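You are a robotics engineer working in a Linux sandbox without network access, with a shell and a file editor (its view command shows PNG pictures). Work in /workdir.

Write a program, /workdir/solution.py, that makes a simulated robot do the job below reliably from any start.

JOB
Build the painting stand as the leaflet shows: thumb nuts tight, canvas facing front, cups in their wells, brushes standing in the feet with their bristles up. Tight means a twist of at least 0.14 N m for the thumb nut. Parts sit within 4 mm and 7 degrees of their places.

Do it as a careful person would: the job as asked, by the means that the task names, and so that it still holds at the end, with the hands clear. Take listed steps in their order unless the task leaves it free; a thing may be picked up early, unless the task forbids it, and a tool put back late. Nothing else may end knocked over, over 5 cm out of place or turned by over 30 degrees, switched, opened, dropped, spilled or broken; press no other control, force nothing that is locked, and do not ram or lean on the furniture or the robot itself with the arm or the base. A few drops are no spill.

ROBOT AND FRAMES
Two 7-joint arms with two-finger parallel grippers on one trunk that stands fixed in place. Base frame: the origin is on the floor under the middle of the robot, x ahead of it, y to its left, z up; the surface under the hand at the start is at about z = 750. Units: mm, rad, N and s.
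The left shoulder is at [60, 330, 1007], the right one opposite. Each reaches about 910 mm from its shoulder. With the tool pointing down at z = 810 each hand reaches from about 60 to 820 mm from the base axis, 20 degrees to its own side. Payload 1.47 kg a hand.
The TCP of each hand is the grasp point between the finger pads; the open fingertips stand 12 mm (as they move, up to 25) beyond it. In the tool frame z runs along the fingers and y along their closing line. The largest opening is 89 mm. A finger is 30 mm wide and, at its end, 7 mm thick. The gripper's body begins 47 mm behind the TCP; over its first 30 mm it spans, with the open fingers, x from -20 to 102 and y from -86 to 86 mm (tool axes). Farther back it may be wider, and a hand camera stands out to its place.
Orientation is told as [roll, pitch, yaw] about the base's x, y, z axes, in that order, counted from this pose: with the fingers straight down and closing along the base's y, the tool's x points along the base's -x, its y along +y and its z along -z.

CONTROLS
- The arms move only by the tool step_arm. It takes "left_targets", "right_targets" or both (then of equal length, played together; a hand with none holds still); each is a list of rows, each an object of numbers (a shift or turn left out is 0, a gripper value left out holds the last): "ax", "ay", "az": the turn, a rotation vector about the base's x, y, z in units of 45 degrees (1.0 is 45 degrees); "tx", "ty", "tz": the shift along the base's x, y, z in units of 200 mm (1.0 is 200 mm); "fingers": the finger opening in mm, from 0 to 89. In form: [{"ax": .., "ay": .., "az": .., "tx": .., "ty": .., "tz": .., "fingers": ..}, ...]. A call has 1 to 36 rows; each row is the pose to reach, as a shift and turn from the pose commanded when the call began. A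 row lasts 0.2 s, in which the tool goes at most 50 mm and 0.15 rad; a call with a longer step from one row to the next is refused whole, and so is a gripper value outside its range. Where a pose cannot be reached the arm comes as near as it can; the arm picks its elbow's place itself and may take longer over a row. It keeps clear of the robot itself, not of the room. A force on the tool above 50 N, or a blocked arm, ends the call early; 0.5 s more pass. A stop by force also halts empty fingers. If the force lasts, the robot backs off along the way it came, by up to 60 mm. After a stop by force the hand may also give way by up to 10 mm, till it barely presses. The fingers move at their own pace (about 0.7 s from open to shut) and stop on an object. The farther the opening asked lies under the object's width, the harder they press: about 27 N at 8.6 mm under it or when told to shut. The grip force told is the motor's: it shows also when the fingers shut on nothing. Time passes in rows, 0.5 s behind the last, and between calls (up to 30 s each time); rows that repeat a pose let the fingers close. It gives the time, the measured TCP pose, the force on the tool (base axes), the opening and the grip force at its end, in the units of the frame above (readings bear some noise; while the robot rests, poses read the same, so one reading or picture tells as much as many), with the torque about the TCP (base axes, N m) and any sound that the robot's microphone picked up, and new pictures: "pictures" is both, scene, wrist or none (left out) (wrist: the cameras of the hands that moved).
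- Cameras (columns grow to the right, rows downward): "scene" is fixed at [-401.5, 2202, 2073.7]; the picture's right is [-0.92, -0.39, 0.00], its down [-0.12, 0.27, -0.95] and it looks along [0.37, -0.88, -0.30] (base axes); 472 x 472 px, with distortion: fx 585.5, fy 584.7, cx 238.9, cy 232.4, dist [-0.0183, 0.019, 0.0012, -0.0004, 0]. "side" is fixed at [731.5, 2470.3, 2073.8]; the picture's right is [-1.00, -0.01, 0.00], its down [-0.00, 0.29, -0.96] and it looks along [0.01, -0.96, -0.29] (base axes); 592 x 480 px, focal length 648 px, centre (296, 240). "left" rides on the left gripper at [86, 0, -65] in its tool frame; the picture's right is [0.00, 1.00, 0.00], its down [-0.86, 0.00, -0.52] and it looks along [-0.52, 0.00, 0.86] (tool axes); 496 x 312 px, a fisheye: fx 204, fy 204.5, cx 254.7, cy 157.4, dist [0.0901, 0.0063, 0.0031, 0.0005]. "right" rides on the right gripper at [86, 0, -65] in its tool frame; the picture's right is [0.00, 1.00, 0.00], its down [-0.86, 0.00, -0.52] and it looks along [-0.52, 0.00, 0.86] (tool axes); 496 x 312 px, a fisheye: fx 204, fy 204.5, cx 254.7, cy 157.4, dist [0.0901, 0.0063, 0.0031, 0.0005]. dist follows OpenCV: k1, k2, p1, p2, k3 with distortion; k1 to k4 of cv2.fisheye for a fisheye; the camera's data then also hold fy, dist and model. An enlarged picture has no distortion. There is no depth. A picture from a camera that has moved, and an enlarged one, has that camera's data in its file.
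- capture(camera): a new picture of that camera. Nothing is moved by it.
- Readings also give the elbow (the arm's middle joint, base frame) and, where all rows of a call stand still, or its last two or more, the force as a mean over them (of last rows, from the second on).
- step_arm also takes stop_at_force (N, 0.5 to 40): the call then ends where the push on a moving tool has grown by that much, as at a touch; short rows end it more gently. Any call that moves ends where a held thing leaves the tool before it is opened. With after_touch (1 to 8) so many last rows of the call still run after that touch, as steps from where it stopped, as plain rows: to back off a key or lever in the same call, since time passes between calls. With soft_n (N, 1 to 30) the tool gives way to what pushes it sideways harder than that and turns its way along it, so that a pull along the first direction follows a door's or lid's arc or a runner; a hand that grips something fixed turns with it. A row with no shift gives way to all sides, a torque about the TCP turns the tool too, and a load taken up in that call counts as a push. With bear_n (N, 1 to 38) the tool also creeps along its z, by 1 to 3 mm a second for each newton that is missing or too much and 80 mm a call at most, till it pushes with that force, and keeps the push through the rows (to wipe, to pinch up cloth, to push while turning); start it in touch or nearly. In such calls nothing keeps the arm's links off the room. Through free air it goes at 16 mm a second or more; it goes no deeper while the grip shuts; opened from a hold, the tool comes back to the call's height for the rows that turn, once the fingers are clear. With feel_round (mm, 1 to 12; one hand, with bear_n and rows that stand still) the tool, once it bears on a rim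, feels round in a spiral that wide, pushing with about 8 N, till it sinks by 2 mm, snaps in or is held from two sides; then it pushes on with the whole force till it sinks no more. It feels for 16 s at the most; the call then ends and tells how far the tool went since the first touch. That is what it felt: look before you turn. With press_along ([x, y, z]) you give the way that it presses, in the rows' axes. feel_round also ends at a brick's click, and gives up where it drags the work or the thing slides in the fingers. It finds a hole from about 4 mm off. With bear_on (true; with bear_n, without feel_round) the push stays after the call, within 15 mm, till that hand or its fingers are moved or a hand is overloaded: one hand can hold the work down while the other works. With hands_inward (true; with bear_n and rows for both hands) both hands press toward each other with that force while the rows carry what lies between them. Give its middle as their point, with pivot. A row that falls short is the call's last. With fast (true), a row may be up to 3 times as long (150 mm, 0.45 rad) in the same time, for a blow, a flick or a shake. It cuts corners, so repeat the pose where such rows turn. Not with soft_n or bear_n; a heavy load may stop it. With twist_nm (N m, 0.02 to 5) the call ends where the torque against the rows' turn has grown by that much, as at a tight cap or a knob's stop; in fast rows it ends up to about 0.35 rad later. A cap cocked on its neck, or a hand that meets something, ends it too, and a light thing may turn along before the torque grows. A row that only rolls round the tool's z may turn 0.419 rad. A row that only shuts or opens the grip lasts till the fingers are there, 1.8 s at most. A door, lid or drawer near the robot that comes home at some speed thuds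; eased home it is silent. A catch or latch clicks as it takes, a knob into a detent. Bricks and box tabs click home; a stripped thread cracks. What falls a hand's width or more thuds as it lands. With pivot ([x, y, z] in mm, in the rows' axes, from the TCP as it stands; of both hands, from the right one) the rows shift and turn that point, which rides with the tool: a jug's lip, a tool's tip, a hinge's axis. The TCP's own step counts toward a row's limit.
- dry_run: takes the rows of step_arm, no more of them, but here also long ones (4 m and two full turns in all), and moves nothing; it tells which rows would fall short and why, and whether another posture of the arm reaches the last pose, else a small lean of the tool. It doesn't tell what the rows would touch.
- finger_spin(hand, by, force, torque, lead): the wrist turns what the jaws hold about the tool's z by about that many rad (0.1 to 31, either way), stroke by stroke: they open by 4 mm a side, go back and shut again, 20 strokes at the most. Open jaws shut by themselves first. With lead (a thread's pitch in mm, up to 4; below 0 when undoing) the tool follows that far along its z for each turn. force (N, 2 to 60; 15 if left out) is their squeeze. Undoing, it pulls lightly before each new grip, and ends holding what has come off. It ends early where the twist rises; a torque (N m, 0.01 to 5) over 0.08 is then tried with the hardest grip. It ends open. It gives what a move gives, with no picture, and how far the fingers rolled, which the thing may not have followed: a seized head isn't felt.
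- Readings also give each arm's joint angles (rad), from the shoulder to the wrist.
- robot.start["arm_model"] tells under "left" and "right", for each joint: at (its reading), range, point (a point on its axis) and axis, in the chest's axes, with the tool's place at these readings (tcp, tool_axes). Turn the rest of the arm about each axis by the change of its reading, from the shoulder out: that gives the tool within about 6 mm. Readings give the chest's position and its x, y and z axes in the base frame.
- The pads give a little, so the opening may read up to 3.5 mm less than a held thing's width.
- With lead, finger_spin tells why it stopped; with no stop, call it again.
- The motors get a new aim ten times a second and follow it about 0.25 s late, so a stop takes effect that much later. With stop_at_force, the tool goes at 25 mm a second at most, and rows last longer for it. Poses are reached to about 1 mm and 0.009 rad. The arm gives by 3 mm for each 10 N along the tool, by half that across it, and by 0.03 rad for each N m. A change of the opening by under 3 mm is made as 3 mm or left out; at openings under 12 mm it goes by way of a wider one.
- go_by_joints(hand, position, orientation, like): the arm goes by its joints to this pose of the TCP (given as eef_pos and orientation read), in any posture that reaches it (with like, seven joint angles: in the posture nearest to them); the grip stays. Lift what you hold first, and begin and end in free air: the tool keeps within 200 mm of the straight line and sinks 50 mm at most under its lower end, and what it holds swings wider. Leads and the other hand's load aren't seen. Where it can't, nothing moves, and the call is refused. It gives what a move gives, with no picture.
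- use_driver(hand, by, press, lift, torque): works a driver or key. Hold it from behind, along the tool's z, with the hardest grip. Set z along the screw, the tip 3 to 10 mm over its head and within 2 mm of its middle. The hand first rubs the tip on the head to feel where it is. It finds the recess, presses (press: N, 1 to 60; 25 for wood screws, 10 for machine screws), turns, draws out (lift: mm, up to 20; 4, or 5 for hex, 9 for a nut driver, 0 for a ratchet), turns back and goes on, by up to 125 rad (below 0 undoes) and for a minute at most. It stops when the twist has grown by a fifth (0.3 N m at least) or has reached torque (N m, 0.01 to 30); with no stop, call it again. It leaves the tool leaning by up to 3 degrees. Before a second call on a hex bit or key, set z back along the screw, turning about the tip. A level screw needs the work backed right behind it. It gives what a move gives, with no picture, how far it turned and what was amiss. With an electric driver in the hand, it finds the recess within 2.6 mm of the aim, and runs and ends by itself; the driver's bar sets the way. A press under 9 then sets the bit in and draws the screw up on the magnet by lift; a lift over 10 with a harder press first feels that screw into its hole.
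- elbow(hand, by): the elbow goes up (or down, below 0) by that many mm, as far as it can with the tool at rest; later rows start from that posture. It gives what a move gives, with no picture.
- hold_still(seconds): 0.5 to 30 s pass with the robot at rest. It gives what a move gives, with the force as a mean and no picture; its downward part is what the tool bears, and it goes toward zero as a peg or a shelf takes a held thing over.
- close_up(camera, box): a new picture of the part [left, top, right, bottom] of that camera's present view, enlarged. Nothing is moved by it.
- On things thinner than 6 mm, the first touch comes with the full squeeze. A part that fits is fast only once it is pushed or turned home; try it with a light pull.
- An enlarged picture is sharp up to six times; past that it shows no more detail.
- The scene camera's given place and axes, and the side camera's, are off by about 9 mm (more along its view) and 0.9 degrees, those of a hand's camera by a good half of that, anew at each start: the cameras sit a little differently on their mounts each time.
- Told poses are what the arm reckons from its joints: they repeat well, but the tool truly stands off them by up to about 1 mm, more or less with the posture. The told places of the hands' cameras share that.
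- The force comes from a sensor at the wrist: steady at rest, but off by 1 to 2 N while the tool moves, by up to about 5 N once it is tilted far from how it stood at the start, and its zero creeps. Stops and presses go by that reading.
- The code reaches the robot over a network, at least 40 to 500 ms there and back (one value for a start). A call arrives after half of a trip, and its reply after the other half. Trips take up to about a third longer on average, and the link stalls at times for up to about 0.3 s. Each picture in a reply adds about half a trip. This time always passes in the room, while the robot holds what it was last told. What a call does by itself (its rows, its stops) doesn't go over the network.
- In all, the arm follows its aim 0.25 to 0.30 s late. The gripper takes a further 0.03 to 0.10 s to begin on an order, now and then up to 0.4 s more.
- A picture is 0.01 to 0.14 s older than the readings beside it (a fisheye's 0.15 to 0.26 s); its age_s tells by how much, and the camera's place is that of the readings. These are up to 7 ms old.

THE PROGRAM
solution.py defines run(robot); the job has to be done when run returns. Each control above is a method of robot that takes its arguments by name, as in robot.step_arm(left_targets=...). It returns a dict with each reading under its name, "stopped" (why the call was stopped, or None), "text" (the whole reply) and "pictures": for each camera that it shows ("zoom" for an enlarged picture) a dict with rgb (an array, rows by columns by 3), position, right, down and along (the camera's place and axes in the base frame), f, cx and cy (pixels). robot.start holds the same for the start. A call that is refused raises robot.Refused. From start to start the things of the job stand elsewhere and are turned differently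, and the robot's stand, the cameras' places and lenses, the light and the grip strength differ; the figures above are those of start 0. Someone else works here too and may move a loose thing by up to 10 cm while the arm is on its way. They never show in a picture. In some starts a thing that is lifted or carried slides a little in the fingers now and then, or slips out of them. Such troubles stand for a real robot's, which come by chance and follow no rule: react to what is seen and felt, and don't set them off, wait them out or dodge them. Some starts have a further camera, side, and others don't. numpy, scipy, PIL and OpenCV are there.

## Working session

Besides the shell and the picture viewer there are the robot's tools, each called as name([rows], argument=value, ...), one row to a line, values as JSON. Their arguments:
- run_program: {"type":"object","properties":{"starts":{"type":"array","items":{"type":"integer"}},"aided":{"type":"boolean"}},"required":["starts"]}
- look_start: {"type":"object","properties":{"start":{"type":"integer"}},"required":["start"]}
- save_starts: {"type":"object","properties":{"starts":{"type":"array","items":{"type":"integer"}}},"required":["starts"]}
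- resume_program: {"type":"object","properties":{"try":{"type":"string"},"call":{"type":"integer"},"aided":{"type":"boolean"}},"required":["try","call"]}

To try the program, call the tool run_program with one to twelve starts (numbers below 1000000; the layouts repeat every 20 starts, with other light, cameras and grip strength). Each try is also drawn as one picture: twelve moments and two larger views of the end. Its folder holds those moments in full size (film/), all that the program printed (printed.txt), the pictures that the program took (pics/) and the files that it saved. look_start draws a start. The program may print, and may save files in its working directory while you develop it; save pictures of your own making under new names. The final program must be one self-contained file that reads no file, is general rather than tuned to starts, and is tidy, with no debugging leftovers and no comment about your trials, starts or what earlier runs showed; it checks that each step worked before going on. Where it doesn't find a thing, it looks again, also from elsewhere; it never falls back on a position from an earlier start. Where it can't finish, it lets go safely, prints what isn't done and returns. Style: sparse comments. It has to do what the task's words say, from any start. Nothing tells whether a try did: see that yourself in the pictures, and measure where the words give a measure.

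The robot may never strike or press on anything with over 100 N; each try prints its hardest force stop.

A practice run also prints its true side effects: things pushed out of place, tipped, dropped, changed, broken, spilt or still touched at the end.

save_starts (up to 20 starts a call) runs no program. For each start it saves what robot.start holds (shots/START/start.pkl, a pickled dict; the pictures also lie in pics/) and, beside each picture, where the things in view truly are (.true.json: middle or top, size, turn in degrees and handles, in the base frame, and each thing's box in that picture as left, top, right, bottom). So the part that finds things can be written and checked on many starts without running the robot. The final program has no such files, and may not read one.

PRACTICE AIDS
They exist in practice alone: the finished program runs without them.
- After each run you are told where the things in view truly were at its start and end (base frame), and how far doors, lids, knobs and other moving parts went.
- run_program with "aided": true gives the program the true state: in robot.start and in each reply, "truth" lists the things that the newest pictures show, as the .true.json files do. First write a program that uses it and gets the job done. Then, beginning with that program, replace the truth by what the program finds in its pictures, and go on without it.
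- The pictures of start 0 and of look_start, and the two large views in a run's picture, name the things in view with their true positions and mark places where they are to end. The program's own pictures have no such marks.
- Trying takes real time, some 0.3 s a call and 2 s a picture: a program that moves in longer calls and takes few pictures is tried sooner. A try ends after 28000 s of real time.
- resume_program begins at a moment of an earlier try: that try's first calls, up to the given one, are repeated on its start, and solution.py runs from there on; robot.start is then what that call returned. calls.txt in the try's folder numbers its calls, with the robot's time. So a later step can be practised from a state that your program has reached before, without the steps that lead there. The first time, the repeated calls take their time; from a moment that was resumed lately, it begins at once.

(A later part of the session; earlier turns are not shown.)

```bash
cd /workdir; cat src/00_head.py src/10_shape.py src/15_kinds.py
```

```text
"""Builds the painting stand of the leaflet with two arms and their hand cameras.

Lengths are in mm, angles in rad, forces in N. A pose is a 4 x 4 matrix in the base frame.
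"""
import contextlib
import copy
import functools
import itertools

import cv2
import numpy as np
from scipy.sparse.csgraph import dijkstra
from scipy.spatial.transform import Rotation

HANDS = ('left', 'right')
X, Y, Z = np.eye(3)
DEG = np.pi / 180


# ---------------------------------------------------------------- geometry

def turn(vector):
    return cv2.Rodrigues(np.asarray(vector, float))[0]


def turn_of(R):
    return Rotation.from_matrix(R[:3, :3]).as_rotvec()


def pose(p=(0, 0, 0), R=None):
    T = np.eye(4)
    T[:3, 3] = p
    if R is not None:
        T[:3, :3] = R
    return T


def spin(vector):
    return pose(R=turn(vector))


def inv(T):
    return pose(-T[:3, :3].T @ T[:3, 3], T[:3, :3].T)


def apply(T, points):
    return np.asarray(points, float) @ T[:3, :3].T + T[:3, 3]


def nudged(T, twist):
    """T shifted and turned about its own origin, both in base axes."""
    return pose(T[:3, 3] + twist[:3], turn(twist[3:]) @ T[:3, :3])


def twist_between(A, B):
    return np.r_[B[:3, 3] - A[:3, 3], turn_of(B[:3, :3] @ A[:3, :3].T)]


def norm(v):
    return np.linalg.norm(v, axis=-1)


def unit(v):
    v = np.asarray(v, float)
    return v / (norm(v)[..., None] + 1e-12)


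def cross(a, b):
    return a[..., [1, 2, 0]] * b[..., [2, 0, 1]] - a[..., [2, 0, 1]] * b[..., [1, 2, 0]]


def angle(a, b):
    return np.arccos(np.clip(np.sum(unit(a) * unit(b), axis=-1), -1, 1))


CORNERS = np.array(list(itertools.product((-1., 1.), repeat=3)))


class Boxes:
    """A set of oriented boxes."""

    def __init__(self, centre=(), half=(), axes=None):
        self.centre = np.asarray(centre, float).reshape(-1, 3)
        self.half = np.asarray(half, float).reshape(-1, 3)
        self.axes = np.tile(np.eye(3), (len(self.half), 1, 1)) if axes is None else np.asarray(axes)

    @staticmethod
    def spans(*spans):
        s = np.array(spans, float).reshape(-1, 3, 2)
        return Boxes(s.mean(2), np.abs(s[..., 1] - s[..., 0]) / 2)

    @staticmethod
    def join(sets):
        sets = [Boxes()] + list(sets)
        return Boxes(*(np.concatenate([getattr(s, k) for s in sets]) for k in ('centre', 'half', 'axes')))

    def __len__(self):
        return len(self.half)

    def __add__(self, other):
        return Boxes.join([self, other])

    def __getitem__(self, which):
        return Boxes(self.centre[which], self.half[which], self.axes[which].reshape(-1, 3, 3))

    def at(self, T):
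        return Boxes(apply(T, self.centre), self.half, T[:3, :3] @ self.axes)

    def grown(self, by):
        return Boxes(self.centre, np.maximum(self.half + by, 0.01), self.axes)

    def corners(self):
        return (self.centre[:, None] + (CORNERS * self.half[:, None]) @ self.axes.transpose(0, 2, 1)).reshape(-1, 3)

    def distance(self, points):
        """From each point to each box."""
        local = (np.asarray(points)[None] - self.centre[:, None]) @ self.axes
        return norm(np.maximum(np.abs(local) - self.half[:, None], 0)).T

    def hides(self, points, eye):
        if not len(self) or not len(points):
            return np.zeros(len(points), bool)
        start = (points[None] - self.centre[:, None]) @ self.axes
        ray = (eye - points)[None] @ self.axes
        ray[np.abs(ray) < 1e-9] = 1e-9
        a, b = (-self.half[:, None] - start) / ray, (self.half[:, None] - start) / ray
        enter, leave = np.minimum(a, b).max(2), np.maximum(a, b).min(2)
        return ((leave > np.maximum(enter, 0)) & (enter < 1)).any(0)

    def gaps(self, other, limit=40.0):
        """Per box, a lower bound of its distance to the other set; below 0 where they overlap."""
        out = np.full(len(self), limit)
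        if not len(self) or not len(other):
            return out
        i, j = np.nonzero(other.distance(self.centre) - norm(self.half)[:, None] < limit)
        if not len(i):
            return out
        A, a, b = self.axes[i].transpose(0, 2, 1), self.half[i], other.half[j]
        R = A @ other.axes[j]
        t = np.einsum('nij,nj->ni', A, other.centre[j] - self.centre[i])
        M = np.abs(R)
        gap = np.maximum((np.abs(t) - a - np.einsum('nij,nj->ni', M, b)).max(1),
                         (np.abs(np.einsum('ni,nij->nj', t, R)) - b - np.einsum('ni,nij->nj', a, M)).max(1))
        p, q = [1, 2, 0], [2, 0, 1]
        across = (np.abs(t[:, q, None] * R[:, p] - t[:, p, None] * R[:, q])
                  - a[:, p, None] * M[:, q] - a[:, q, None] * M[:, p]
                  - b[:, None, p] * M[:, :, q] - b[:, None, q] * M[:, :, p])
        length = np.sqrt(np.maximum(1 - R ** 2, 1e-12))
        gap = np.maximum(gap, np.where(length > 0.05, across / length, -1e9).max((1, 2)))
        np.minimum.at(out, i, gap)
        return out

    def gap(self, other, limit=40.0):
        return self.gaps(other, limit).min(initial=limit)


# ---------------------------------------------------------------- shapes

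BEVEL = 0.5


class Shape:
    """What a part fills (boxes) and shows (edges), in its own frame."""

    def __init__(self, paint, step=2.5):
        self.paint, self.step = paint, step
        self.solid = Boxes()
        self.opaque = Boxes()
        self.rows = []
        self.tubes = []

    def fill(self, *spans):
        self.solid += Boxes.spans(*spans)
        self.opaque += Boxes.spans(*spans).grown(-0.15)
        return self

    def edge(self, a, b, n1, n2, depth, hole=False, count=None):
        a, b = np.array(a, float), np.array(b, float)
        length = norm(b - a)
        count = count or int(np.clip(round(length / self.step), 5, 48))
        margin = min(1.0, 0.2 * length) / length
        weight = 1.5 if hole else np.sqrt(length / count / self.step)
        for t in np.linspace(margin, 1 - margin, count):
            self.rows.append(np.r_[a + t * (b - a), (b - a) / length, n1, n2, depth, hole, weight])

    def prism(self, outline, axis, low, high, sides=True):
        """Edges of a counter-clockwise outline drawn out along an axis."""
        u, v, w = np.roll(np.eye(3), -axis - 1, 0)
        points = [a * u + b * v for a, b in outline]
        for before, a, b in zip(points[-1:] + points, points, points[1:] + points[:1]):
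            normal, previous = unit(cross(b - a, w)), unit(cross(a - before, w))
            for level, cap in ((low, -w), (high, w)):
                self.edge(a + level * w, b + level * w, cap, normal, high - low)
            if sides and cross(previous, normal) @ w > 0:
                self.edge(a + low * w, a + high * w, previous, normal, min(norm(b - a), norm(a - before)))
        return self

    def slab(self, x, y, z):
        self.prism([(x[0], y[0]), (x[1], y[0]), (x[1], y[1]), (x[0], y[1])], 2, *z)
        return self.fill((x, y, z))

    def slot(self, x, y, size, *levels):
        """Rims of a rectangular hole; a level is (z, the side that the face looks to)."""
        a, b = size[0] / 2, size[1] / 2
        for z, side in levels:
            for s in (-1, 1):
                self.edge((x + s * a, y - b, z), (x + s * a, y + b, z), side * Z, -s * X, 99, True)
                self.edge((x - a, y + s * b, z), (x + a, y + s * b, z), side * Z, -s * Y, 99, True)
        return self

    def ring(self, x, y, radius, *levels, hole=True, depth=99, count=20):
        for z, side in levels:
            for t in np.arange(count) * 2 * np.pi / count:
                out = np.array([np.cos(t), np.sin(t), 0])
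                self.rows.append(np.r_[np.array([x, y, z]) + radius * out, cross(Z, out), side * Z,
                                       -out if hole else out, depth, hole, 1.5 if hole else 1.0])
        return self

    def tube(self, low, high, radius, top=None, painted=True):
        self.tubes.append((low, high, radius, radius if top is None else top, painted))
        return self

    def done(self):
        self.table = np.array(self.rows).reshape(-1, 15)
        corners = self.solid.corners()
        self.low, self.high = corners.min(0), corners.max(0)
        points = np.random.default_rng(0).uniform(self.low, self.high, (400, 3))
        self.core = points[self.opaque.distance(points).min(1) == 0][:80]
        return self

    def scaled(self, scale):
        shape = copy.copy(self)
        shape.table = np.c_[self.table[:, :3] * scale, self.table[:, 3:]]
        shape.opaque = Boxes(self.opaque.centre * scale, self.opaque.half * scale)
        return shape

    def seen_from(self, eye, focal):
        """Edge points facing the eye: places, tangents, outward sides, weights, and
        kinds (0 outline, 1 crease, 2 rim of a hole, 3 outline of another colour)."""
        t = self.table
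        way = eye - t[:, :3]
        far = norm(way)
        f1, f2 = (way * t[:, 6:9]).sum(1) / far, (way * t[:, 9:12]).sum(1) / far
        hole = t[:, 13] > 0
        crease = (np.minimum(f1, f2) > 0) & ~hole
        narrow = np.minimum(f1, f2) * t[:, 12] * focal / far < 5
        keep = np.where(hole, f1 > 0.15, (np.maximum(f1, f2) > 0) & ~(crease & narrow))
        kind = np.where(hole, 2, crease * 1)
        out = t[:, 6:9] + t[:, 9:12]
        graze = unit(cross(way, t[:, 3:6]))
        graze = np.where(crease[:, None], unit(out), graze * np.sign((graze * out).sum(1))[:, None])
        P = t[:, :3] + BEVEL * (graze - out) * ~hole[:, None]
        parts = [(P[keep], t[keep, 3:6], out[keep], t[keep, 14], kind[keep])]
        reach = np.hypot(eye[0], eye[1])
        for low, high, r0, r1, painted in self.tubes:
            if reach > 1.5 * r0:
                s = np.linspace(0.08, 0.92, int(np.clip((high - low) / self.step * 1.5, 4, 30)))
                for side in (-1, 1):
                    t = np.arctan2(eye[1], eye[0]) + side * np.arccos(r0 / reach)
                    out = np.array([np.cos(t), np.sin(t), 0])
                    a, b = r0 * out + low * Z, r1 * out + high * Z
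                    ones = np.ones((len(s), 1))
                    parts.append((a + s[:, None] * (b - a), ones * unit(b - a), ones * out, ones[:, 0],
                                  np.full(len(s), 0 if painted else 3)))
        P, tangent, out, weight, kind = (np.concatenate(c) for c in zip(*parts))
        keep = ~self.opaque.hides(P + 0.4 * out, eye)
        return P[keep], tangent[keep], out[keep], weight[keep], kind[keep]


def rotations(axis, count, flip=None):
    turns = [spin(axis * 2 * np.pi * k / count) for k in range(count)]
    return turns + ([T @ spin(flip * np.pi) for T in turns] if flip is not None else [])


class Kind(Shape):
    """A part of the kit. Its frame lies as the stand's does once it is built in:
    x to the back, y to the left, z up."""

    def __init__(self, name, paint, grams, turns=(np.eye(4),), rests=(Z,), step=2.5):
        super().__init__(paint, step)
        self.name, self.weight, self.turns, self.rests = name, grams / 102, list(turns), rests
        self.pinches, self.props = [], Boxes()
        self.round = len(self.turns) >= 12
        self.handle, self.upright, self.play = np.zeros(3), 0.0, (0.3, 0.3, 0.3, 0.003, 0.003, 0.005)
        self.heart, self.aside, self.perch = np.zeros(3), np.zeros(3), 0.0

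    def fancy(self, grasps, middles):
        """What speaks against these grasps for building it in."""
        coaxial = (1 + grasps[..., 2, 2]) * 50 + norm(grasps[..., :2, 3])
        return norm(middles - self.handle) / 35 + self.upright * coaxial

    def way(self, T):
        """The level direction in which it is longest at this pose."""
        return unit(T[:3, np.argmax((self.high - self.low) * norm(T[:2, :3].T))] * (1, 1, 0))

    def props_at(self, T):
        way = self.way(T)
        return self.props.at(pose(T[:3, 3], np.c_[way, cross(Z, way), Z]))

    def pinch(self, axis, *faces):
        """The fingers may close along this axis on these spans."""
        self.pinches.append((axis, Boxes.spans(*faces)))
        return self

    def bar(self, x, y, z, *axes):
        for axis in axes:
            self.pinch(axis, (x, y, z))
        return self.slab(x, y, z)

    def disc(self, radius, low, high):
        for a in (0, 30 * DEG, 60 * DEG):
            self.solid += Boxes([(0, 0, (low + high) / 2)], [(radius, 0.27 * radius, (high - low) / 2)]).at(spin(a * Z))
            self.solid += Boxes([(0, 0, (low + high) / 2)], [(0.27 * radius, radius, (high - low) / 2)]).at(spin(a * Z))
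        for a in (0, 45 * DEG):
            self.opaque += Boxes([(0, 0, (low + high) / 2)], [(0.7 * radius, 0.7 * radius, (high - low) / 2 - 0.1)]).at(spin(a * Z))
        return self


POST_Y, FOOT_Y, WELL_Y, BRUSH_X, BEAM_TOP, SHOULDER, GROOVE = 66.0, 100.0, 102.0, -64.0, 32.0, 89.0, -1.0


def kit():
    both = (-1, 1)
    beam = Kind('beam', 'beech', 200)
    a, b = FOOT_Y - 9.3, FOOT_Y + 9.3
    beam.prism([(-120, 0), (120, 0), (120, 32), (b, 32), (b, 12), (a, 12), (a, 32), (-a, 32), (-a, 12), (-b, 12),
                (-b, 32), (-120, 32)], 0, -24, 24)
    beam.fill(*[((-24, 24), y, (0, 32)) for y in ((-a, a), (b, 120), (-120, -b))], ((-24, 24), (-120, 120), (0, 12)))
    beam.slot(0, 0, (8.5, 20.5), (32, 1))

    post = Kind('post', 'beech', 22, rotations(Z, 4), (X,)).bar((-6, 6), (-6, 6), (-111, SHOULDER), 0)
    post.tube(SHOULDER, 111, 3, painted=False).ring(0, 0, 3, (111, 1), hole=False, count=12)
    post.solid += Boxes.spans(((-3, 3), (-3, 3), (SHOULDER, 111)))
    post.opaque += Boxes.spans(((-2.1, 2.1), (-2.1, 2.1), (SHOULDER, 110.8)))

    foot = Kind('foot', 'beech', 42, rests=(Z, Y, X))
    foot.prism([(-13, -80), (13, -80), (13, 80), (-13, 80), (-13, 24.4), (-0.7, 24.4), (-0.7, -24.4), (-13, -24.4)],
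               1, -9, 9).ring(BRUSH_X, 0, 3.8, (13, 1))
    legs = [(x, (-9, 9), (-13, 13)) for x in ((-80, -24.4), (24.4, 80))]
    bridge = ((-24.4, 24.4), (-9, 9), (-0.7, 13))
    foot.fill(bridge, *legs).pinch(1, bridge, *legs).pinch(2, legs[0]).pinch(2, legs[1])

    block = Kind('block', 'walnut', 18, rotations(Z, 4, X), step=2.0).bar((-16, 16), (-16, 16), (-15, 15), 0, 2)
    block.slot(0, 0, (12.8, 12.8), (15, 1), (-15, -1))

    faces = ((7, 1), (-7, -1))
    ledge = Kind('ledge', 'beech', 100, rests=(Z, X)).bar((-27.5, 27.5), (-124, 124), (-7, 7), 0, 2)
    ledge.pinch(0, ((-27.5, -20), (-50, 50), (GROOVE + 1, 7)))
    ledge.solid = Boxes.spans(((-27.5, 27.5), (-124, 124), (-7, GROOVE)), ((-27.5, -20), (-76, 76), (-7, 7)),
                              ((-3, 27.5), (-76, 76), (-7, 7)), *[((-27.5, 27.5), (s * 76, s * 124), (-7, 7)) for s in both])
    ledge.slot(5.5, 0, (9.1, 21.1), *faces).slot(-11.5, 0, (17, 152), (7, 1))
    clamp = Kind('clamp', 'cherry', 70, rests=(Z, X)).bar((-24.5, 24.5), (-84, 84), (-7, 7), 0, 2)
    clamp.slot(12.5, 0, (9, 21), *faces).slot(-4.5, 0, (17, 152), (-7, -1))
    rail = Kind('rail', 'beech', 30, rotations(Z, 2, X), (Z, X)).bar((-12, 12), (-84, 84), (-6, 6), 0, 2)
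    rail.slot(0, 0, (9, 21), (6, 1), (-6, -1))
    for side in both:
        beam.slot(0, side * POST_Y, (12.1, 12.1), (32, 1))
        ledge.slot(5.5, side * POST_Y, (12.6, 12.6), *faces).ring(-0.5, side * WELL_Y, 15.4, (7, 1), count=32)
        clamp.slot(12.5, side * POST_Y, (12.6, 12.6), *faces)
        rail.ring(0, side * POST_Y, 3.6, (6, 1), (-6, -1))

    canvas = Kind('canvas', 'linen', 60, rests=(Z, X, Y), step=4).bar((-8, 8), (-75, 75), (-50, 50), 0)
    mast = Kind('mast', 'cherry', 25, rotations(Z, 2, X), (X, Y)).bar((-4, 4), (-10, 10), (-120, 120), 0, 1)

    washer = Kind('washer', 'steel', 8, rotations(Z, 24, X), step=1.5).disc(10, -2, 2)
    washer.ring(0, 0, 10, (2, 1), (-2, -1), hole=False, depth=4, count=32).ring(0, 0, 3.6, (2, 1), (-2, -1))
    washer.pinch(0, ((-10, 10), (-1, 1), (-2, 2)))

    nut = Kind('nut', 'brass', 45, rotations(Z, 12), (Z, X), 1.5).disc(13, -2, 7.5).disc(8, -7.5, -2)
    nut.prism([(13.5 * np.cos(t), 13.5 * np.sin(t)) for t in (np.arange(12) + 0.5) * 30 * DEG], 2, -2, 7.5, False)
    nut.ring(0, 0, 3.2, (7.5, 1), (-7.5, -1)).ring(0, 0, 8, (-7.5, -1), hole=False, depth=5)
    nut.tube(-2, 7.5, 13.2).tube(-7.5, -2, 8).pinch(0, ((-13, 13), (-3, 3), (-2, 7.5)))

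    cup = Kind('cup', 'steel', 10, rotations(Z, 24), (Z, X), 2.0).disc(15, -14, 14).tube(-14, 14, 15)
    cup.ring(0, 0, 15, (-14, -1), hole=False, count=32).ring(0, 0, 14.7, (14, 1), count=48)
    cup.pinch(0, ((-15, 15), (-1, 1), (-14, 14)))

    brush = Kind('brush', 'red', 6, rotations(Z, 24), (X,)).fill(((-3.6, 3.6), (-3.6, 3.6), (-65, 65)))
    brush.opaque = Boxes.spans(((-2.4, 2.4), (-2.4, 2.4), (-64, 48)))
    brush.tube(-63, 26, 3.6).tube(26, 48, 3.5, 2.8, False).ring(0, 0, 3.2, (-65, -1), hole=False, count=10)
    brush.pinch(0, ((-3.6, 3.6), (-1, 1), (-65, 26)))
    beam.play, post.play = (1.2, 1.2, 1.0, 0.003, 0.003, 0.003), (0.2, 0.2, 0.3, 0.0015, 0.0015, 0.006)
    canvas.play = brush.play = (0.8, 0.8, 0.4, 0.005, 0.015, 0.01)
    block.play = nut.play = washer.play = (0.4, 0.4, 0.4, 0.01, 0.01, 0.05)
    post.handle, brush.handle, nut.upright = -45 * Z, -15 * Z, 10.0
    canvas.props = Boxes.spans(*[((-41, 41), (s * 8.5, s * 15), (-50, -37)) for s in both])
    post.props = mast.props = Boxes.spans(*[((s * 64, s * 75), (-24, 24), (-13, -5)) for s in both])
    brush.props = Boxes.spans(*[((s * 25, s * 35), (-9.5, 9.5), (-10, 3)) for s in both])
    washer.props = Boxes.spans(((-4, 4), (-4, 4), (-9, -2)))
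    post.heart, brush.heart, canvas.aside = -11 * Z, -18 * Z, -16 * X
    post.perch = mast.perch = washer.perch = brush.perch = 7.0
    return {k.name: k.done() for k in (beam, post, foot, block, ledge, canvas, clamp, rail, mast, washer, nut, cup, brush)}


KIT = kit()
STOCK = [KIT[name] for name in ('ledge', 'clamp', 'canvas', 'mast', 'post', 'post', 'foot', 'foot', 'rail', 'block',
                                'block', 'brush', 'brush', 'nut', 'nut', 'cup', 'cup', 'washer', 'washer')]
```

```bash
cd /workdir; cat src/20_paint.py src/30_fit.py
```

```text
# Colours as log(R/G), log(G/B) under white light, and their spreads.
PAINTS = {'beech': (0.30, 0.43, 0.09, 0.16), 'cherry': (0.57, 0.52, 0.14, 0.2), 'walnut': (0.38, 0.24, 0.14, 0.15),
          'brass': (0.25, 1.0, 0.14, 0.4), 'red': (1.1, 0.0, 0.5, 0.3), 'steel': (0.0, 0.02, 0.15, 0.22),
          'linen': (0.03, 0.03, 0.13, 0.18)}


def chroma(rgb, tint):
    log = np.log(rgb + 4.0)
    return log[..., 0] - log[..., 1] - tint[0], log[..., 1] - log[..., 2] - tint[1]


def sky_blue(rgb, tint):
    return np.clip((-0.07 - chroma(rgb, tint)[1]) / 0.12, 0, 1)


def likeness(rgb, paint, tint, spread=1.0):
    u, v = chroma(rgb, tint)
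    u0, v0, du, dv = np.multiply(PAINTS[paint], (1, 1, spread, spread))
    if paint == 'linen':
        v = np.maximum(v, v0)
    burnt = np.clip((rgb[..., 0] - 235) / 15, 0, 1)
    u, v = np.maximum(u, burnt * u0), np.where(burnt > 0, np.maximum(v, np.minimum(v0, 0.5 * burnt * v0 + 2 * v)), v)
    return 1 / (1 + (((u - u0) / du) ** 2 + ((v - v0) / dv) ** 2) ** 2 / 4)


# ---------------------------------------------------------------- pictures and fitting

class Eye:
    """A hand camera: how it sits on its mount and how it tints."""

    def __init__(self):
        self.mount = np.eye(4)
        self.tint = np.zeros(2)


class Station:
    """One resting pose of a camera; sway is how far it stands off the told place."""

    def __init__(self, eye, told, blind):
        self.eye, self.told, self.blind = eye, told, blind
        self.sway, self.firm = np.zeros(6), False

    @property
    def T(self):
        return nudged(self.told @ self.eye.mount, self.sway)


def camera_pose(picture):
    u, _, v = np.linalg.svd(np.c_[picture['right'], picture['down'], picture['along']])
    return pose(picture['position'], u @ v)


class View:
    def __init__(self, picture, station):
        self.station = station
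        self.rgb = picture['rgb']
        self.f = np.array([picture['f'], picture.get('fy', picture['f'])])
        self.centre = np.array([picture['cx'], picture['cy']]) - 0.5
        self.bend = picture['dist'] if picture.get('model') == 'fisheye' else None

    def pixels(self, local):
        if self.bend is None:
            return self.centre + self.f * local[:, :2] / np.maximum(local[:, 2:], 1e-3)
        r = norm(local[:, :2]) + 1e-9
        t = np.arctan2(r, local[:, 2])
        t = t * np.polyval(np.r_[self.bend[::-1], 1], t * t)
        return self.centre + self.f * local[:, :2] * (t / r)[:, None]

    def project(self, points):
        return self.pixels(apply(inv(self.station.T), np.atleast_2d(points)))

    def inside(self, uv, margin=3):
        h, w = self.rgb.shape[:2]
        ok = (uv[:, 0] > margin) & (uv[:, 0] < w - 1 - margin) & (uv[:, 1] > margin) & (uv[:, 1] < h - 1 - margin)
        return ok if self.bend is None else ok & (norm(uv - self.centre) < 238)

    def sample(self, uv):
        uv = uv.astype(np.float32)
        return cv2.remap(self.rgb.astype(np.float32), uv[..., 0], uv[..., 1], cv2.INTER_LINEAR,
                         borderMode=cv2.BORDER_REPLICATE)


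class Body:
    """A shape at a pose, tied to places in the room or on other bodies: sigma holds mm along and rad about
    the given axes. The colour of a shaded one counts less."""

    def __init__(self, shape, T, sigma, axes=None, shaded=False):
        self.shape, self.T, self.ties, self.shaded = shape, T.copy(), [(None, T.copy())], shaded
        frame = np.kron(np.eye(2), np.eye(3) if axes is None else axes)
        self.info = frame @ np.diag(1 / np.square(np.array(sigma, float))) @ frame.T
        self.score = self.worth = self.count = self.lead = 0.0
        self.flat, self.traces = False, []

    def credit(self, share):
        self.score += share
        self.worth += share * self.count


class Trace:
    """The edges of one body in one view, and the steps in the picture that lie near them."""

    def __init__(self, body, view, blind, reach):
        self.body, self.view = body, view
        eye = view.station.T[:3, 3]
        P, tangent, out, weight, kind = body.shape.seen_from(apply(inv(body.T), eye), view.f[0])
        world, R = apply(body.T, P), body.T[:3, :3]
        uv = view.project(world)
        along = (view.project(world + 0.1 * tangent @ R.T) - uv) * 10
        scale = view.f[0] / norm(world - eye)
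        keep = view.inside(uv, 4) & (norm(along) > 0.2 * scale)
        keep[keep] = ~blind.hides(world[keep] + 0.3 * out[keep] @ R.T, eye)
        self.P, self.weight, self.kind = P[keep], weight[keep], kind[keep]
        if not keep.any():
            return
        self.uv, along, self.scale = uv[keep], unit(along[keep]), scale[keep]
        self.normal = along[:, ::-1] * (1, -1)
        outward = view.project(world[keep] + 0.1 * out[keep] @ R.T) - self.uv
        self.normal[(outward * self.normal).sum(1) < 0] *= -1
        self.find_steps(along, int(np.clip(reach * np.median(self.scale), 3, 45)) + 4)

    def find_steps(self, along, reach):
        s = np.arange(-reach, reach + 1.0)
        line = self.uv[:, None] + s[None, :, None] * self.normal[:, None]
        wide = np.clip(0.3 * np.median(self.scale), 0.7, 2.0)
        strip = self.view.sample(np.concatenate([line + k * wide * along[:, None] for k in (-1, 0, 1)]))
        strip = cv2.GaussianBlur(strip.reshape(3, *line.shape[:2], 3).mean(0), (5, 1), 0.8)
        step = np.zeros_like(strip)
        step[:, 1:-1] = strip[:, 2:] - strip[:, :-2]
        grey = step.mean(2, keepdims=True)
        power = np.sqrt(grey[..., 0] ** 2 + 2 * ((step - grey) ** 2).sum(2)) / (strip.mean(2) + 50)
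        paint, tint = self.body.shape.paint, self.view.station.eye.tint
        inner = np.roll(likeness(strip, paint, tint, 1 + self.body.shaded), 3, 1)
        outer = np.roll(likeness(strip, paint, tint), -3, 1)
        kind = self.kind[:, None]
        suits = np.where(kind == 0, (0.1 + 0.9 * inner) * (1 - 0.6 * outer),
                         np.where(kind == 1, 0.1 + 0.5 * np.minimum(inner, outer),
                                  np.where(kind == 2, 0.1 + 0.9 * inner, 0.7)))
        a, b, c = np.roll(power, 1, 1), power, np.roll(power, -1, 1)
        merit = np.where((b > a) & (b >= c), b * b / (b * b + 0.06 ** 2) * suits, 0)
        merit[:, :3] = merit[:, -3:] = 0
        best = np.argsort(-merit, 1)[:, :4]
        self.merit = np.take_along_axis(merit, best, 1)
        self.offset = np.take_along_axis(s + 0.5 * (a - c) / np.minimum(a - 2 * b + c, -1e-9), best, 1)
        self.offset[self.merit == 0] = 1e3

    def misses(self):
        """How far each step lies from the edge as it now projects, and that edge's gradient."""
        C = self.view.station.T
        world = apply(self.body.T, self.P)
        local = apply(inv(C), world)
        at = (self.view.pixels(local) * self.normal).sum(1)
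        slope = np.stack([(self.view.pixels(local + 0.01 * e) * self.normal).sum(1) - at for e in (X, Y, Z)], 1)
        miss = self.offset - (at - (self.uv * self.normal).sum(1))[:, None]
        return miss, 100 * slope @ C[:3, :3].T, world


def springs(item, sway):
    """What keeps a body, a station or a camera in place: (body or None, stiffness, stretch, lever on that body)."""
    if isinstance(item, Station):
        yield None, np.diag((1e4 if item.firm else 1) / np.square(np.repeat(sway, 3))), item.sway, None
    elif isinstance(item, Eye):
        yield None, np.diag(1 / np.square(np.repeat((6, 0.012), 3))), twist_between(np.eye(4), item.mount), None
    else:
        for host, place in item.ties:
            frame = host.T if host else np.eye(4)
            yield host, item.info, twist_between(frame @ place, item.T), frame[:3, :3] @ place[:3, 3]


def fit(bodies, views, blind=Boxes(), reach=4.0, sway=None, mounts=False):
    """Moves the bodies (and, if asked, the cameras) till their edges lie on those in the views."""
    stations = list({id(v.station): v.station for v in views}.values())
    free = list(bodies) + (stations if sway else []) + (list({s.eye: 0 for s in stations}) if mounts else [])
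    slot = {id(item): slice(6 * i, 6 * i + 6) for i, item in enumerate(free)}
    stages = [reach]
    while stages[-1] > 0.6:
        stages.append(stages[-1] / 2.5)
    for stage in stages + [0.0]:
        traces = []
        for body in bodies:
            others = Boxes.join([blind] + [b.shape.opaque.at(b.T) for b in bodies if b is not body])
            traces += [Trace(body, v, others + v.station.blind, stage) for v in views]
        traces = [t for t in traces if len(t.P)]
        for share in (0.6, 0.4, 0.25):
            H, g = np.zeros((6 * len(free),) * 2), np.zeros(6 * len(free))
            for item in free:
                for host, info, off, lever in springs(item, sway):
                    J = np.zeros((6, len(g)))
                    J[:, slot[id(item)]] = np.eye(6)
                    if host:
                        J[:, slot[id(host)]] = np.kron([[0, 1], [0, 0]], np.cross(np.eye(3), lever)) - np.eye(6)
                    H += J.T @ info @ J
                    g -= J.T @ info @ off
            for t in traces:
                miss, slope, world = t.misses()
                sigma = np.maximum(share * stage * t.scale, 0.9)[:, None]
                odds = t.merit * np.exp(-0.5 * np.minimum((miss / sigma) ** 2, 60))
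                total = odds.sum(1) + 1e-12
                wanted = (odds * miss).sum(1) / total
                weight = t.weight * total / (total + 0.12) / (1 + (sigma[:, 0] / 1.5) ** 2)
                C = t.view.station.T
                # The last column stands for blur and rounding, which make a thing look a little fat or thin.
                J = np.c_[np.zeros((len(world), len(g))), t.kind != 1]
                J[:, slot[id(t.body)]] = np.c_[slope, cross(world - t.body.T[:3, 3], slope)]
                moved = -np.c_[slope, cross(world - C[:3, 3], slope)]
                if sway:
                    J[:, slot[id(t.view.station)]] = moved
                if mounts:
                    J[:, slot[id(t.view.station.eye)]] = moved @ np.kron(np.eye(2), t.view.station.told[:3, :3])
                N, pull = J.T @ (J * weight[:, None]), J.T @ (weight * wanted)
                fat = N[:-1, -1] / (N[-1, -1] + 1)
                H += N[:-1, :-1] - np.outer(fat, N[-1, :-1])
                g += pull[:-1] - fat * pull[-1]
            change = np.linalg.solve(H, g)
            for item in free:
                k = slot[id(item)]
                if isinstance(item, Body):
                    item.T = nudged(item.T, change[k])
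                elif isinstance(item, Station):
                    item.sway = item.sway + change[k]
                else:
                    item.mount = nudged(item.mount, change[k])
    for body in bodies:
        rate(body, [t for t in traces if t.body is body])
    return traces


def rate(body, traces):
    """score: the share of its edges that the pictures bear out; worth: by how much those outweigh the rest."""
    body.score = body.worth = body.count = 0.0
    if traces:
        met = np.concatenate([np.minimum(2.5 * (t.merit * (np.abs(t.misses()[0]) < np.maximum(1.3, 0.25 * t.scale)[:, None]))
                                         .max(1), 1) for t in traces])
        kind, weight = np.concatenate([t.kind for t in traces]), np.concatenate([t.weight for t in traces])
        weight = weight * np.where(kind == 1, 0.25, 1)
        body.count = weight.sum()
        body.score = (met * weight).sum() / (body.count + 3)
        body.worth = ((met - 0.55) * weight).sum()
```

```bash
cd /workdir; cat src/35_find.py src/40_kin.py
```

```text
# ---------------------------------------------------------------- finding parts in pictures

CELL = 2.0
SURE, LIKELY = 0.8, 0.55
FLAT = (6, 6, 0.1, 1e-4, 1e-4, 0.1)


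def up_to(axis):
    """A turn that brings this axis of a part to the top."""
    return spin(np.pi * X) if axis[2] < -0.9 else spin(unit(cross(axis, Z)) * angle(axis, Z))


class Chart:
    """The views of one station laid flat on a level plane: colours, and how the edges run."""

    def __init__(self, views, level, low, high):
        self.station, self.level, self.low = views[0].station, level, np.asarray(low, float)
        x, y = np.meshgrid(*[np.arange(a, b, CELL) for a, b in zip(low, high)], indexing='ij')
        points = np.c_[x.ravel(), y.ravel(), np.full(x.size, level)]
        layers, depth = np.zeros(x.shape + (5,), np.float32), np.zeros(x.shape)
        for view in views:
            uv = view.project(points)
            blur = 0.4 * CELL * view.f[0] / (self.station.T[2, 3] - level)
            rgb = cv2.remap(cv2.GaussianBlur(view.rgb.astype(np.float32), (0, 0), blur),
                            uv.reshape(*x.shape, 2).astype(np.float32), None, cv2.INTER_LINEAR)
            log = np.log(rgb + 30)
            log = 2 * log - log.mean(2, keepdims=True)
            gx, gy = cv2.Sobel(log, -1, 0, 1) / 4, cv2.Sobel(log, -1, 1, 0) / 4
            xx, yy, xy = (gx * gx).mean(2), (gy * gy).mean(2), (gx * gy).mean(2)
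            inside = cv2.distanceTransform(view.inside(uv).reshape(x.shape).astype(np.uint8), cv2.DIST_C, 3)
            better = inside > np.maximum(depth, 1)
            layers[better] = np.dstack([rgb, np.dstack([xx - yy, 2 * xy]) / (xx + yy + 0.15 ** 2)[..., None]])[better]
            depth[better] = inside[better]
        self.rgb, self.edges = layers[..., :3], cv2.GaussianBlur(layers[..., 3:], (0, 0), 0.7)

    def colour(self, paint):
        if paint == 'linen':
            return sky_blue(self.rgb, self.station.eye.tint)
        like = likeness(self.rgb, paint, self.station.eye.tint)
        if paint == 'steel':
            grey = self.rgb.mean(2) + 5
            like = like * np.clip(np.log(cv2.medianBlur(grey.clip(0, 255).astype(np.uint8), 25) / grey + 1e-3) / 0.2, 0, 1)
        return like

    def suggest(self, kind, rest, ground, most=5):
        """Rough poses at which the part, lying with that axis up, would match, each with its merit."""
        R = up_to(rest)
        corners = apply(R, kind.solid.corners())
        top, length = corners[:, 2].max(), norm(corners[:, :2]).max()
        P, tangent, out, weight, sort = kind.seen_from(3000 * rest + 1e-3, 6000)
        P, tangent = (apply(R, v) @ (1, 1j, 0) for v in (P, tangent))
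        normal = 1j * tangent * np.sign((apply(R, out) @ (1, -1j, 0) * 1j * tangent).real)
        weight = weight * np.where(sort == 0, 1, 0.4)
        weight, painted = weight / weight.sum(), (sort == 0) / max((sort == 0).sum(), 1)
        eye = self.station.T[:3, 3]
        z = 0.7 * kind.perch - corners[:, 2].min()
        scale = (eye[2] - self.level) / (eye[2] - self.level + 14 - z - top)
        half = int(scale * (length + 6) / CELL) + 1
        layers = np.dstack([self.edges, self.colour(kind.paint)]).astype(np.float32)
        layers = cv2.copyMakeBorder(layers, half, half, half, half, cv2.BORDER_CONSTANT)
        upright = kind.round and abs(rest[2]) > 0.9
        yaws = np.linspace(0, np.pi, 1 if upright else int(np.pi * length / 6) + 3, endpoint=False)
        best, best_yaw = np.full(self.rgb.shape[:2], -9.0), np.zeros(self.rgb.shape[:2])
        for yaw in yaws:
            spun = np.exp(1j * yaw)
            cells = [(scale * (P + d * normal) * spun / CELL).round() for d in (0, -3, 4)]
            rows, columns = (int(max(np.abs(f(c)).max() for c in cells)) for f in (np.real, np.imag))
            pattern = np.zeros((2 * rows + 1, 2 * columns + 1, 3), np.float32)
            double = (normal * spun) ** 2 * weight
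            for cell, layer, amount in ((0, 0, double.real), (0, 1, double.imag), (1, 2, 0.4 * painted),
                                        (2, 2, (1.5 if kind.paint == 'linen' else -0.2) * painted)):
                np.add.at(pattern[..., layer], (cells[cell].real.astype(int) + rows, cells[cell].imag.astype(int) + columns), amount)
            merit = cv2.matchTemplate(layers[half - rows:len(layers) - half + rows, half - columns:layers.shape[1] - half + columns],
                                      pattern, cv2.TM_CCORR)
            best_yaw[merit > best] = yaw
            best = np.maximum(best, merit)
        peaks = np.argwhere(best >= cv2.dilate(best, np.ones((13, 13))))
        found = []
        for i, j in peaks[np.argsort(-best[tuple(peaks.T)])[:most]]:
            xy = eye[:2] + (self.low + CELL * np.array([i, j]) - eye[:2]) / scale
            found.append((best[i, j], pose(np.r_[xy, ground(xy) + z], turn(best_yaw[i, j] * Z)) @ R))
        return found


@functools.cache
def lookalikes(kind):
    """The turns that leave a part's rough outline as it is but not the part itself."""
    size, found = kind.high - kind.low, []
    for R in sorted(Rotation.create_group('O').as_matrix().round(), key=lambda R: -np.trace(R)):
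        T = pose(kind.heart) @ pose(R=R) @ pose(-kind.heart)
        if (np.abs(np.log(np.abs(R) @ size / size)) < 0.4).all() and not any(
                np.allclose(T, F @ S, atol=1e-6) for F in found for S in kind.turns):
            found.append(T)
    return found


def showing(views, kind, T):
    corners = apply(T, np.r_[kind.solid.corners(), [np.zeros(3)]])
    return [view for view in views if view.inside(view.project(corners), -20).any()]


def painting(T, views, blind):
    """How much of the canvas's front is blue, and how much brighter its upper half, the sky, is; None if unseen."""
    grid = np.array([(-8, y, z) for y in range(-66, 67, 12) for z in range(-42, 43, 12)])
    points, colours, heights = apply(T, grid), [np.zeros((0, 3))], []
    for view in views:
        eye, uv = view.station.T[:3, 3], view.project(points)
        seen = view.inside(uv) & ~(blind + view.station.blind).hides(points, eye)
        if seen.any() and unit(eye - T[:3, 3]) @ T[:3, 0] < -0.15:
            colours.append(view.sample(uv[seen][None])[0])
            heights += list(grid[seen, 2])
    rgb, upper = np.concatenate(colours), np.array(heights) > 0
    if min(upper.sum(), (~upper).sum()) < 8:
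        return None
    return sky_blue(rgb, views[0].station.eye.tint).mean(), np.log((rgb[upper].mean() + 5) / (rgb[~upper].mean() + 5))


def colours_at(points, views, blind):
    """The colours at some groups of points, from each view that shows a group's first point."""
    found = [np.zeros((0, points.shape[1], 3))]
    for view in views:
        uv = view.project(points.reshape(-1, 3)).reshape(len(points), -1, 2)
        seen = view.inside(uv[:, 0]) & ~(blind + view.station.blind).hides(points[:, 0], view.station.T[:3, 3])
        if seen.any():
            found.append(view.sample(uv[seen]))
    return np.concatenate(found)


def filling(kind, T, views, blind):
    """How well the colours inside the part's outline suit it."""
    like = np.concatenate([likeness(colours_at(apply(T, kind.core)[:, None], [view], blind), kind.paint, view.station.eye.tint)
                           for view in views] + [np.zeros((0, 1))])
    return np.minimum(3 * like, 1).sum() / max(len(like), 1)


def shine(T, views, blind):
    """How much of a cup's rim stands out as a bright line."""
    ring = [[(r * np.cos(t), r * np.sin(t), 14.2) for r in (14.7, 14.2, 15.2, 12.5, 17)] for t in np.arange(0, 360, 10) * DEG]
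    grey = colours_at(apply(T, ring), views, blind + KIT['cup'].opaque.at(T)).mean(2) + 10
    return np.clip(np.log(grey[:, :3].max(1) / grey[:, 3:].min(1)) / 0.2, 0, 1) @ (grey[:, :3].max(1) > 1.03 * grey[:, 3:].max(1)) / (len(grey) + 5)


def settled(kind, T, views, blind, reach, sway=None, sigma=(12, 12, 4, 0.1, 0.1, 0.1)):
    body, views = Body(kind, T, sigma), showing(views, kind, T)
    body.traces = fit([body], views, blind + kind.props_at(T), reach, sway) if views else []
    if kind.name == 'canvas':
        blue, sky = painting(body.T, views, blind) or (0.05, 0.02 * body.T[2, 2])
        body.score *= min(0.6 + 2 * blue, 1.15)
        body.worth += body.count * min(blue, 0.3) * (2 + np.sign(sky))
    elif kind.name == 'cup':
        body.credit(0.5 * (shine(body.T, views, blind) - 0.6))
    else:
        body.credit(min(filling(kind, body.T, views, blind) - 0.8, 0))
    return body


def askew(kind, T):
    """Twists to the ways in which a part seen at T might lie instead: higher, lower, leaning on something, or toppled."""
    way, shifts = kind.way(T), [6 * Z, 12 * Z]
    if (kind.high - kind.low).max() > 60:
        shifts, leans = shifts + [13 * way], [22 * way, 45 * way, 13 * cross(Z, way)]
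    else:
        leans = [lean * turn(a * DEG * Z) @ way for a in (0, 45, 90, 135) for lean in (26, 85)[:len(kind.rests)]]
    return [side * twist for twist in [np.r_[shift, 0, 0, 0] for shift in shifts]
            + [np.r_[0, 0, 0, lean * DEG] for lean in leans] for side in (1, -1)]


def best_pose(kind, T, views, blind, sway, thorough):
    """The pose near T that the views bear out best. Its lead tells by how much it beats the lookalikes."""
    best = settled(kind, T, views, blind, 9, sway)
    for twist in askew(kind, T) if thorough else ():
        if best.score < 0.9:
            best = max(best, settled(kind, nudged(T, twist), views, blind, 8, sway), key=lambda b: b.worth)
    rivals = [best]
    if best.score > 0.35:
        rivals += [settled(kind, best.T @ F, views, blind, 5, sway) for F in lookalikes(kind)[1:]]
    best.worth += 0.01 * best.count
    rivals.sort(key=lambda b: -b.worth)
    rivals[0].lead = rivals[0].worth - rivals[1].worth if len(rivals) > 1 else np.inf
    return rivals[0]


def laid_flat(kind, T, level):
    """The nearest pose in which the part rests squarely at that level."""
    axis = np.argmax(np.abs(T[2, :3]))
    up = T[:3, axis] * np.sign(T[2, axis])
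    flat = nudged(T, np.r_[0, 0, 0, unit(cross(up, Z)) * angle(up, Z)])
    return raised(flat, level - apply(flat, kind.solid.corners())[:, 2].min())


def grounded(body, views, blind, sway, ground):
    """The body lying flat on the board, the table or its props, if the views allow that."""
    kind = body.shape
    lowest = apply(body.T, kind.solid.corners())[:, 2].min()
    level = max(ground(point) for point in apply(body.T, 0.8 * kind.core))
    flats = [settled(kind, laid_flat(kind, body.T, level + perch), views, blind, 4, sway, FLAT)
             for perch in {0, kind.perch} if abs(level + perch - lowest) < 14]
    flat = max(flats, key=lambda b: b.worth, default=None)
    if flat is None or flat.score < body.score - 0.06:
        return body
    flat.flat, flat.lead = True, body.lead
    return flat


def overlap(kind, T, others):
    """Whether the part would take up room that one of the others has."""
    return kind.solid.grown(-2).at(T).gap(Boxes.join(o.solid.at(at) for o, at in others), 1) < -0.5


def recognise(kinds, sights, rig, without=()):
    """Looks for parts of these kinds in the views of some stations; gives the bodies found."""
    views = sum(sights, [])
    level = rig.middle[2] + 10
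    charts = []
    for sight in filter(None, sights):
        beam, station = Body(rig.beam.kind, rig.beam.T, (0.01, 0.01, 0.01, 1e-5, 1e-5, 1e-5)), sight[0].station
        fit([beam], showing(sight, beam.shape, beam.T), rig.blind(rig.beam), 6, (1.0, 0.004))
        dev.log('registered', station.sway * dev.K, beam.score, beam.count, level=1)
        if beam.score > 0.7:
            station.told = station.T @ inv(station.eye.mount)
        station.sway, below = np.zeros(6), station.T[:2, 3]
        charts.append(Chart(sight, level, below - (250, 230), below + (330, 230)))
    known = [(p.kind, p.T) for p in rig.parts if p not in without]
    wanted, found, tried, doubtful = list(kinds), [], {}, []

    def taken():
        return known + [(b.shape, b.T) for b in found]

    def examine(kind, T, thorough):
        blind = Boxes.join([rig.hiding] + [k.opaque.at(at) for k, at in taken()])
        body = best_pose(kind, T, views, blind, (0.4, 0.0007), thorough)
        if body.score > 0.45:
            body = grounded(body, views, blind, (0.6, 0.0015), rig.ground)
        gap = kind.solid.at(body.T).gap(blind)
        body.credit(-0.02 * max(gap - kind.perch - 6, -3 - gap, 0))
        return body if gap > -7 and body.count > 50 else None

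    def accept(bodies, least):
        for body in sorted(bodies, key=lambda b: 0.15 * (abs(b.T[2, :3] @ b.shape.rests[0]) < 0.5) - b.score):
            if body.score > least and body.shape in wanted and not overlap(body.shape, body.T, taken()):
                wanted.remove(body.shape)
                found.append(body)

    for thorough in (False, True):
        for kind in dict.fromkeys(wanted):
            hints = [hint for rest in (kind.rests[1:] if thorough else kind.rests[:1]) for chart in charts
                     for hint in chart.suggest(kind, rest, rig.ground)]
            tried[kind] = sorted(tried.get(kind, []) + hints, key=lambda hint: -hint[0])
            seen = []
            for merit, T in tried[kind]:
                if kind not in wanted or len(seen) > 3 + wanted.count(kind):
                    break
                if overlap(kind, T, taken()) or any(norm(T[:3, 3] - S[:3, 3]) < 12 and abs(T[2, :3] @ S[2, :3]) > 0.9 for S in seen):
                    continue
                seen.append(T)
                if thorough and not kind.perch:
                    T = raised(T, rig.middle[2] - BOARD / 2 - rig.ground(T[:3, 3]))
                body = examine(kind, T, thorough)
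                dev.log('   try', kind.name, thorough, float(merit), T[:3, 3].round(), *([body.T[:3, 3].round(), body.score, body.count, body.lead] if body else []), level=1)
                if body:
                    doubtful.append(body)
                    odd = kind.paint == 'steel' and abs(body.T[2, 2]) < 0.5 or kind.name == 'block' and not body.flat
                    accept([body], SURE + 0.1 * odd)
    accept(doubtful, LIKELY)
    return found


# ---------------------------------------------------------------- arms

TOOL_DOWN = np.diag([-1.0, 1.0, -1.0])
CAMERA = pose((86.4, 0, -64.5), turn(-31.1 * DEG * Y) @ np.c_[Y, -X, Z])
OPEN = 89.0


def tip_of(width):
    """How far the fingertips stand beyond the TCP; they swing on links of 55 mm."""
    return 12 + np.sqrt(55 ** 2 - (width / 2 - 9) ** 2) - 42


def finger_boxes(width, sweep=0.0):
    """The fingers at that opening, with all that they sweep as they open farther by so much."""
    tip, pad, w = tip_of(np.clip(18, width, width + sweep)), width / 2, (width + sweep) / 2
    spans = [((-15.5, 15.5), (pad, w + 7.5), (tip - 10, tip)), ((-15.5, 15.5), (pad, w + 14), (tip - 39, tip - 9)),
             ((-15.5, 15.5), (min(w + 1, 30), w + 22), (tip - 68, tip - 39)), ((-9, 9), (w + 10, w + 43), (tip - 100, tip - 54))]
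    return Boxes.spans(*[(x, (side * y[0], side * y[1]), z) for x, y, z in spans for side in (-1, 1)])


PALM = (Boxes.spans(((-27, 27), (-52, 52), (-90, -46)), ((-37, 37), (-50, 56), (-175, -90)),
                    ((-57, -30), (-17, 17), (-118, -81)))
        + Boxes([(0, 0, -15)], [(13, 13, 13)]).at(CAMERA) + Boxes([(58, 0, -106)], [(34, 6, 6)], [turn(-32 * DEG * Y)]))


def hand_boxes(width, sweep=0.0):
    return finger_boxes(width, sweep) + PALM


def blind_boxes(width):
    """What the hand hides from its own camera."""
    return finger_boxes(width).grown(0.5) + PALM[[0]]


def placed(boxes, poses):
    """The boxes at each of many poses."""
    R = poses[:, :3, :3]
    return Boxes(boxes.centre @ R.transpose(0, 2, 1) + poses[:, None, :3, 3], np.tile(boxes.half, (len(poses), 1)),
                 (R[:, None] @ boxes.axes).reshape(-1, 3, 3))


def gaps_at(boxes, poses, obstacles, limit=30.0):
    """Per pose and box, the distance to the obstacles."""
    return np.concatenate([placed(boxes, poses[i:i + 100]).gaps(obstacles, limit) for i in range(0, len(poses), 100)]
                          + [np.zeros(0)]).reshape(len(poses), len(boxes))


class Chain:
    """Kinematics of one arm, for many postures at once."""

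    RADII = np.array([65, 65, 65, 65, 72, 66, 58, 56, 56, 58, 62, 68, 56, 44, 42, 42.0])
    EASY = np.array([0.7, -0.3, -0.3, 2.0, 0.0, 1.3, 0.0])

    def __init__(self, model, chest):
        self.at = np.array(model['at'])
        self.low, self.high = np.array(model['range']).T
        self.low[5], self.high[5], self.high[3] = max(self.low[5], -1.3), min(self.high[5], 2.6), min(self.high[3], 2.95)
        self.point = apply(chest, model['point'])
        self.axis = unit(model['axis']) @ chest[:3, :3].T
        self.home = chest @ pose(model['tcp'], np.array(model['tool_axes']).T)
        self.skew = cross(np.eye(3)[None], self.axis[:, None])

    def forward(self, q):
        d = (np.atleast_2d(q) - self.at)[..., None, None]
        turns = np.eye(3) + np.sin(d) * self.skew + (1 - np.cos(d)) * (self.skew @ self.skew)
        R, t = np.tile(np.eye(3), (len(d), 1, 1)), np.zeros((len(d), 3))
        points, axes = np.empty((2, len(d), 7, 3))
        for j in range(7):
            points[:, j], axes[:, j] = R @ self.point[j] + t, R @ self.axis[j]
            R = R @ turns[:, j]
            t = points[:, j] - R @ self.point[j]
        T = np.tile(np.eye(4), (len(d), 1, 1))
        T[:, :3, :3], T[:, :3, 3] = R @ self.home[:3, :3], R @ self.home[:3, 3] + t
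        return T, points, axes

    def spheres(self, q):
        """Tool poses, and the centres of spheres that cover the links."""
        T, p, a = self.forward(q)
        shoulder, upper, elbow, wrist = p[:, 0], p[:, 2], p[:, 3], p[:, 4]
        fore = wrist + a[:, 4] * ((elbow - wrist) * a[:, 4]).sum(1, keepdims=True)
        back = [T[:, :3, 3] - d * T[:, :3, 2] for d in (255, 220, 190)]
        return T, np.stack([shoulder + s * (upper - shoulder) for s in (0, 0.3, 0.6, 0.9)] + [elbow]
                           + [fore + s * (wrist - fore) for s in np.linspace(0, 1, 7)] + [(wrist + back[0]) / 2] + back, 1)

    def jacobian(self, q):
        T, p, a = self.forward(q)
        return T, np.concatenate([cross(a, T[:, None, :3, 3] - p) / 300, a], 2).transpose(0, 2, 1)

    def solve(self, goals, q, steps=30, ease=0.0):
        """Postures for the goals, from q on by least motion; ease also relaxes them."""
        q = np.array(q, float)
        for step in range(steps + 1):
            T, J = self.jacobian(q)
            error = np.c_[(goals[:, :3, 3] - T[:, :3, 3]) / 300,
                          Rotation.from_matrix(goals[:, :3, :3] @ T[:, :3, :3].transpose(0, 2, 1)).as_rotvec()]
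            if step == steps or (not ease and norm(error).max() < 1e-3):
                break
            drift = np.zeros_like(q)
            if ease and step < steps - 4:
                drift = np.clip(-ease * (self.strain(q + 1e-4, False) - self.strain(q, False)) / 1e-4, -0.2, 0.2)
            rest = error - (J @ drift[..., None])[..., 0]
            change = drift + (J.transpose(0, 2, 1) @ np.linalg.solve(
                J @ J.transpose(0, 2, 1) + 2e-3 * np.eye(6), rest[..., None]))[..., 0]
            q = np.clip(q + change / np.maximum(np.abs(change).max(1, keepdims=True) / 0.5, 1), self.low, self.high)
        return q, norm(error) < 4e-3

    def strain(self, q, total=True):
        room = np.minimum(q - self.low, self.high - q)
        each = 3 * np.exp(-room / 0.18) + (q - self.EASY) ** 2 * (0.06, 0.1, 0.1, 0.03, 0.04, 0.05, 0)
        return each.sum(-1) if total else each

    def postures(self, goals, near):
        """Several postures for each goal, with their costs."""
        seeds = [near] + [np.r_[arm, wrist, roll] for arm in ((0.7, -0.3, -0.3, 2.0), (0.0, 0.6, -0.9, 1.6))
                          for wrist in ((0, 1.3), (1.3, 1.0), (-1.3, 1.0), (0, -0.5)) for roll in (-1.7, 1.7)]
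        q, ok = self.solve(np.repeat(goals, len(seeds), 0), np.tile(seeds, (len(goals), 1)), 32, 0.6)
        agility = np.linalg.svd(self.jacobian(q)[1], compute_uv=False)[:, -1]
        cost = np.where(ok, self.strain(q) + np.maximum(0.3 / (agility + 0.01) - 1.2, 0), np.inf)
        return q.reshape(len(goals), -1, 7), cost.reshape(len(goals), -1)

    def follow(self, poses, q):
        """The postures that rows through these poses would lead to from each q, and whether they do."""
        path, good = [], np.ones(len(q), bool)
        for T in poses:
            q, ok = self.solve(np.broadcast_to(T, (len(q), 4, 4)), q, 8)
            good &= ok & (np.minimum(q - self.low, self.high - q).min(1) > 0.1)
            path.append(q)
        return np.stack(path, 1), good


def between(A, B, step=30.0, swing=0.13):
    """Poses from A (left out) to B."""
    twist = twist_between(A, B)
    count = int(max(np.ceil(norm(twist[:3]) / step), np.ceil(norm(twist[3:]) / swing), 1))
    return [nudged(A, twist * (k + 1) / count) for k in range(count)]


def raised(T, by):
    return pose(by * Z) @ T
```

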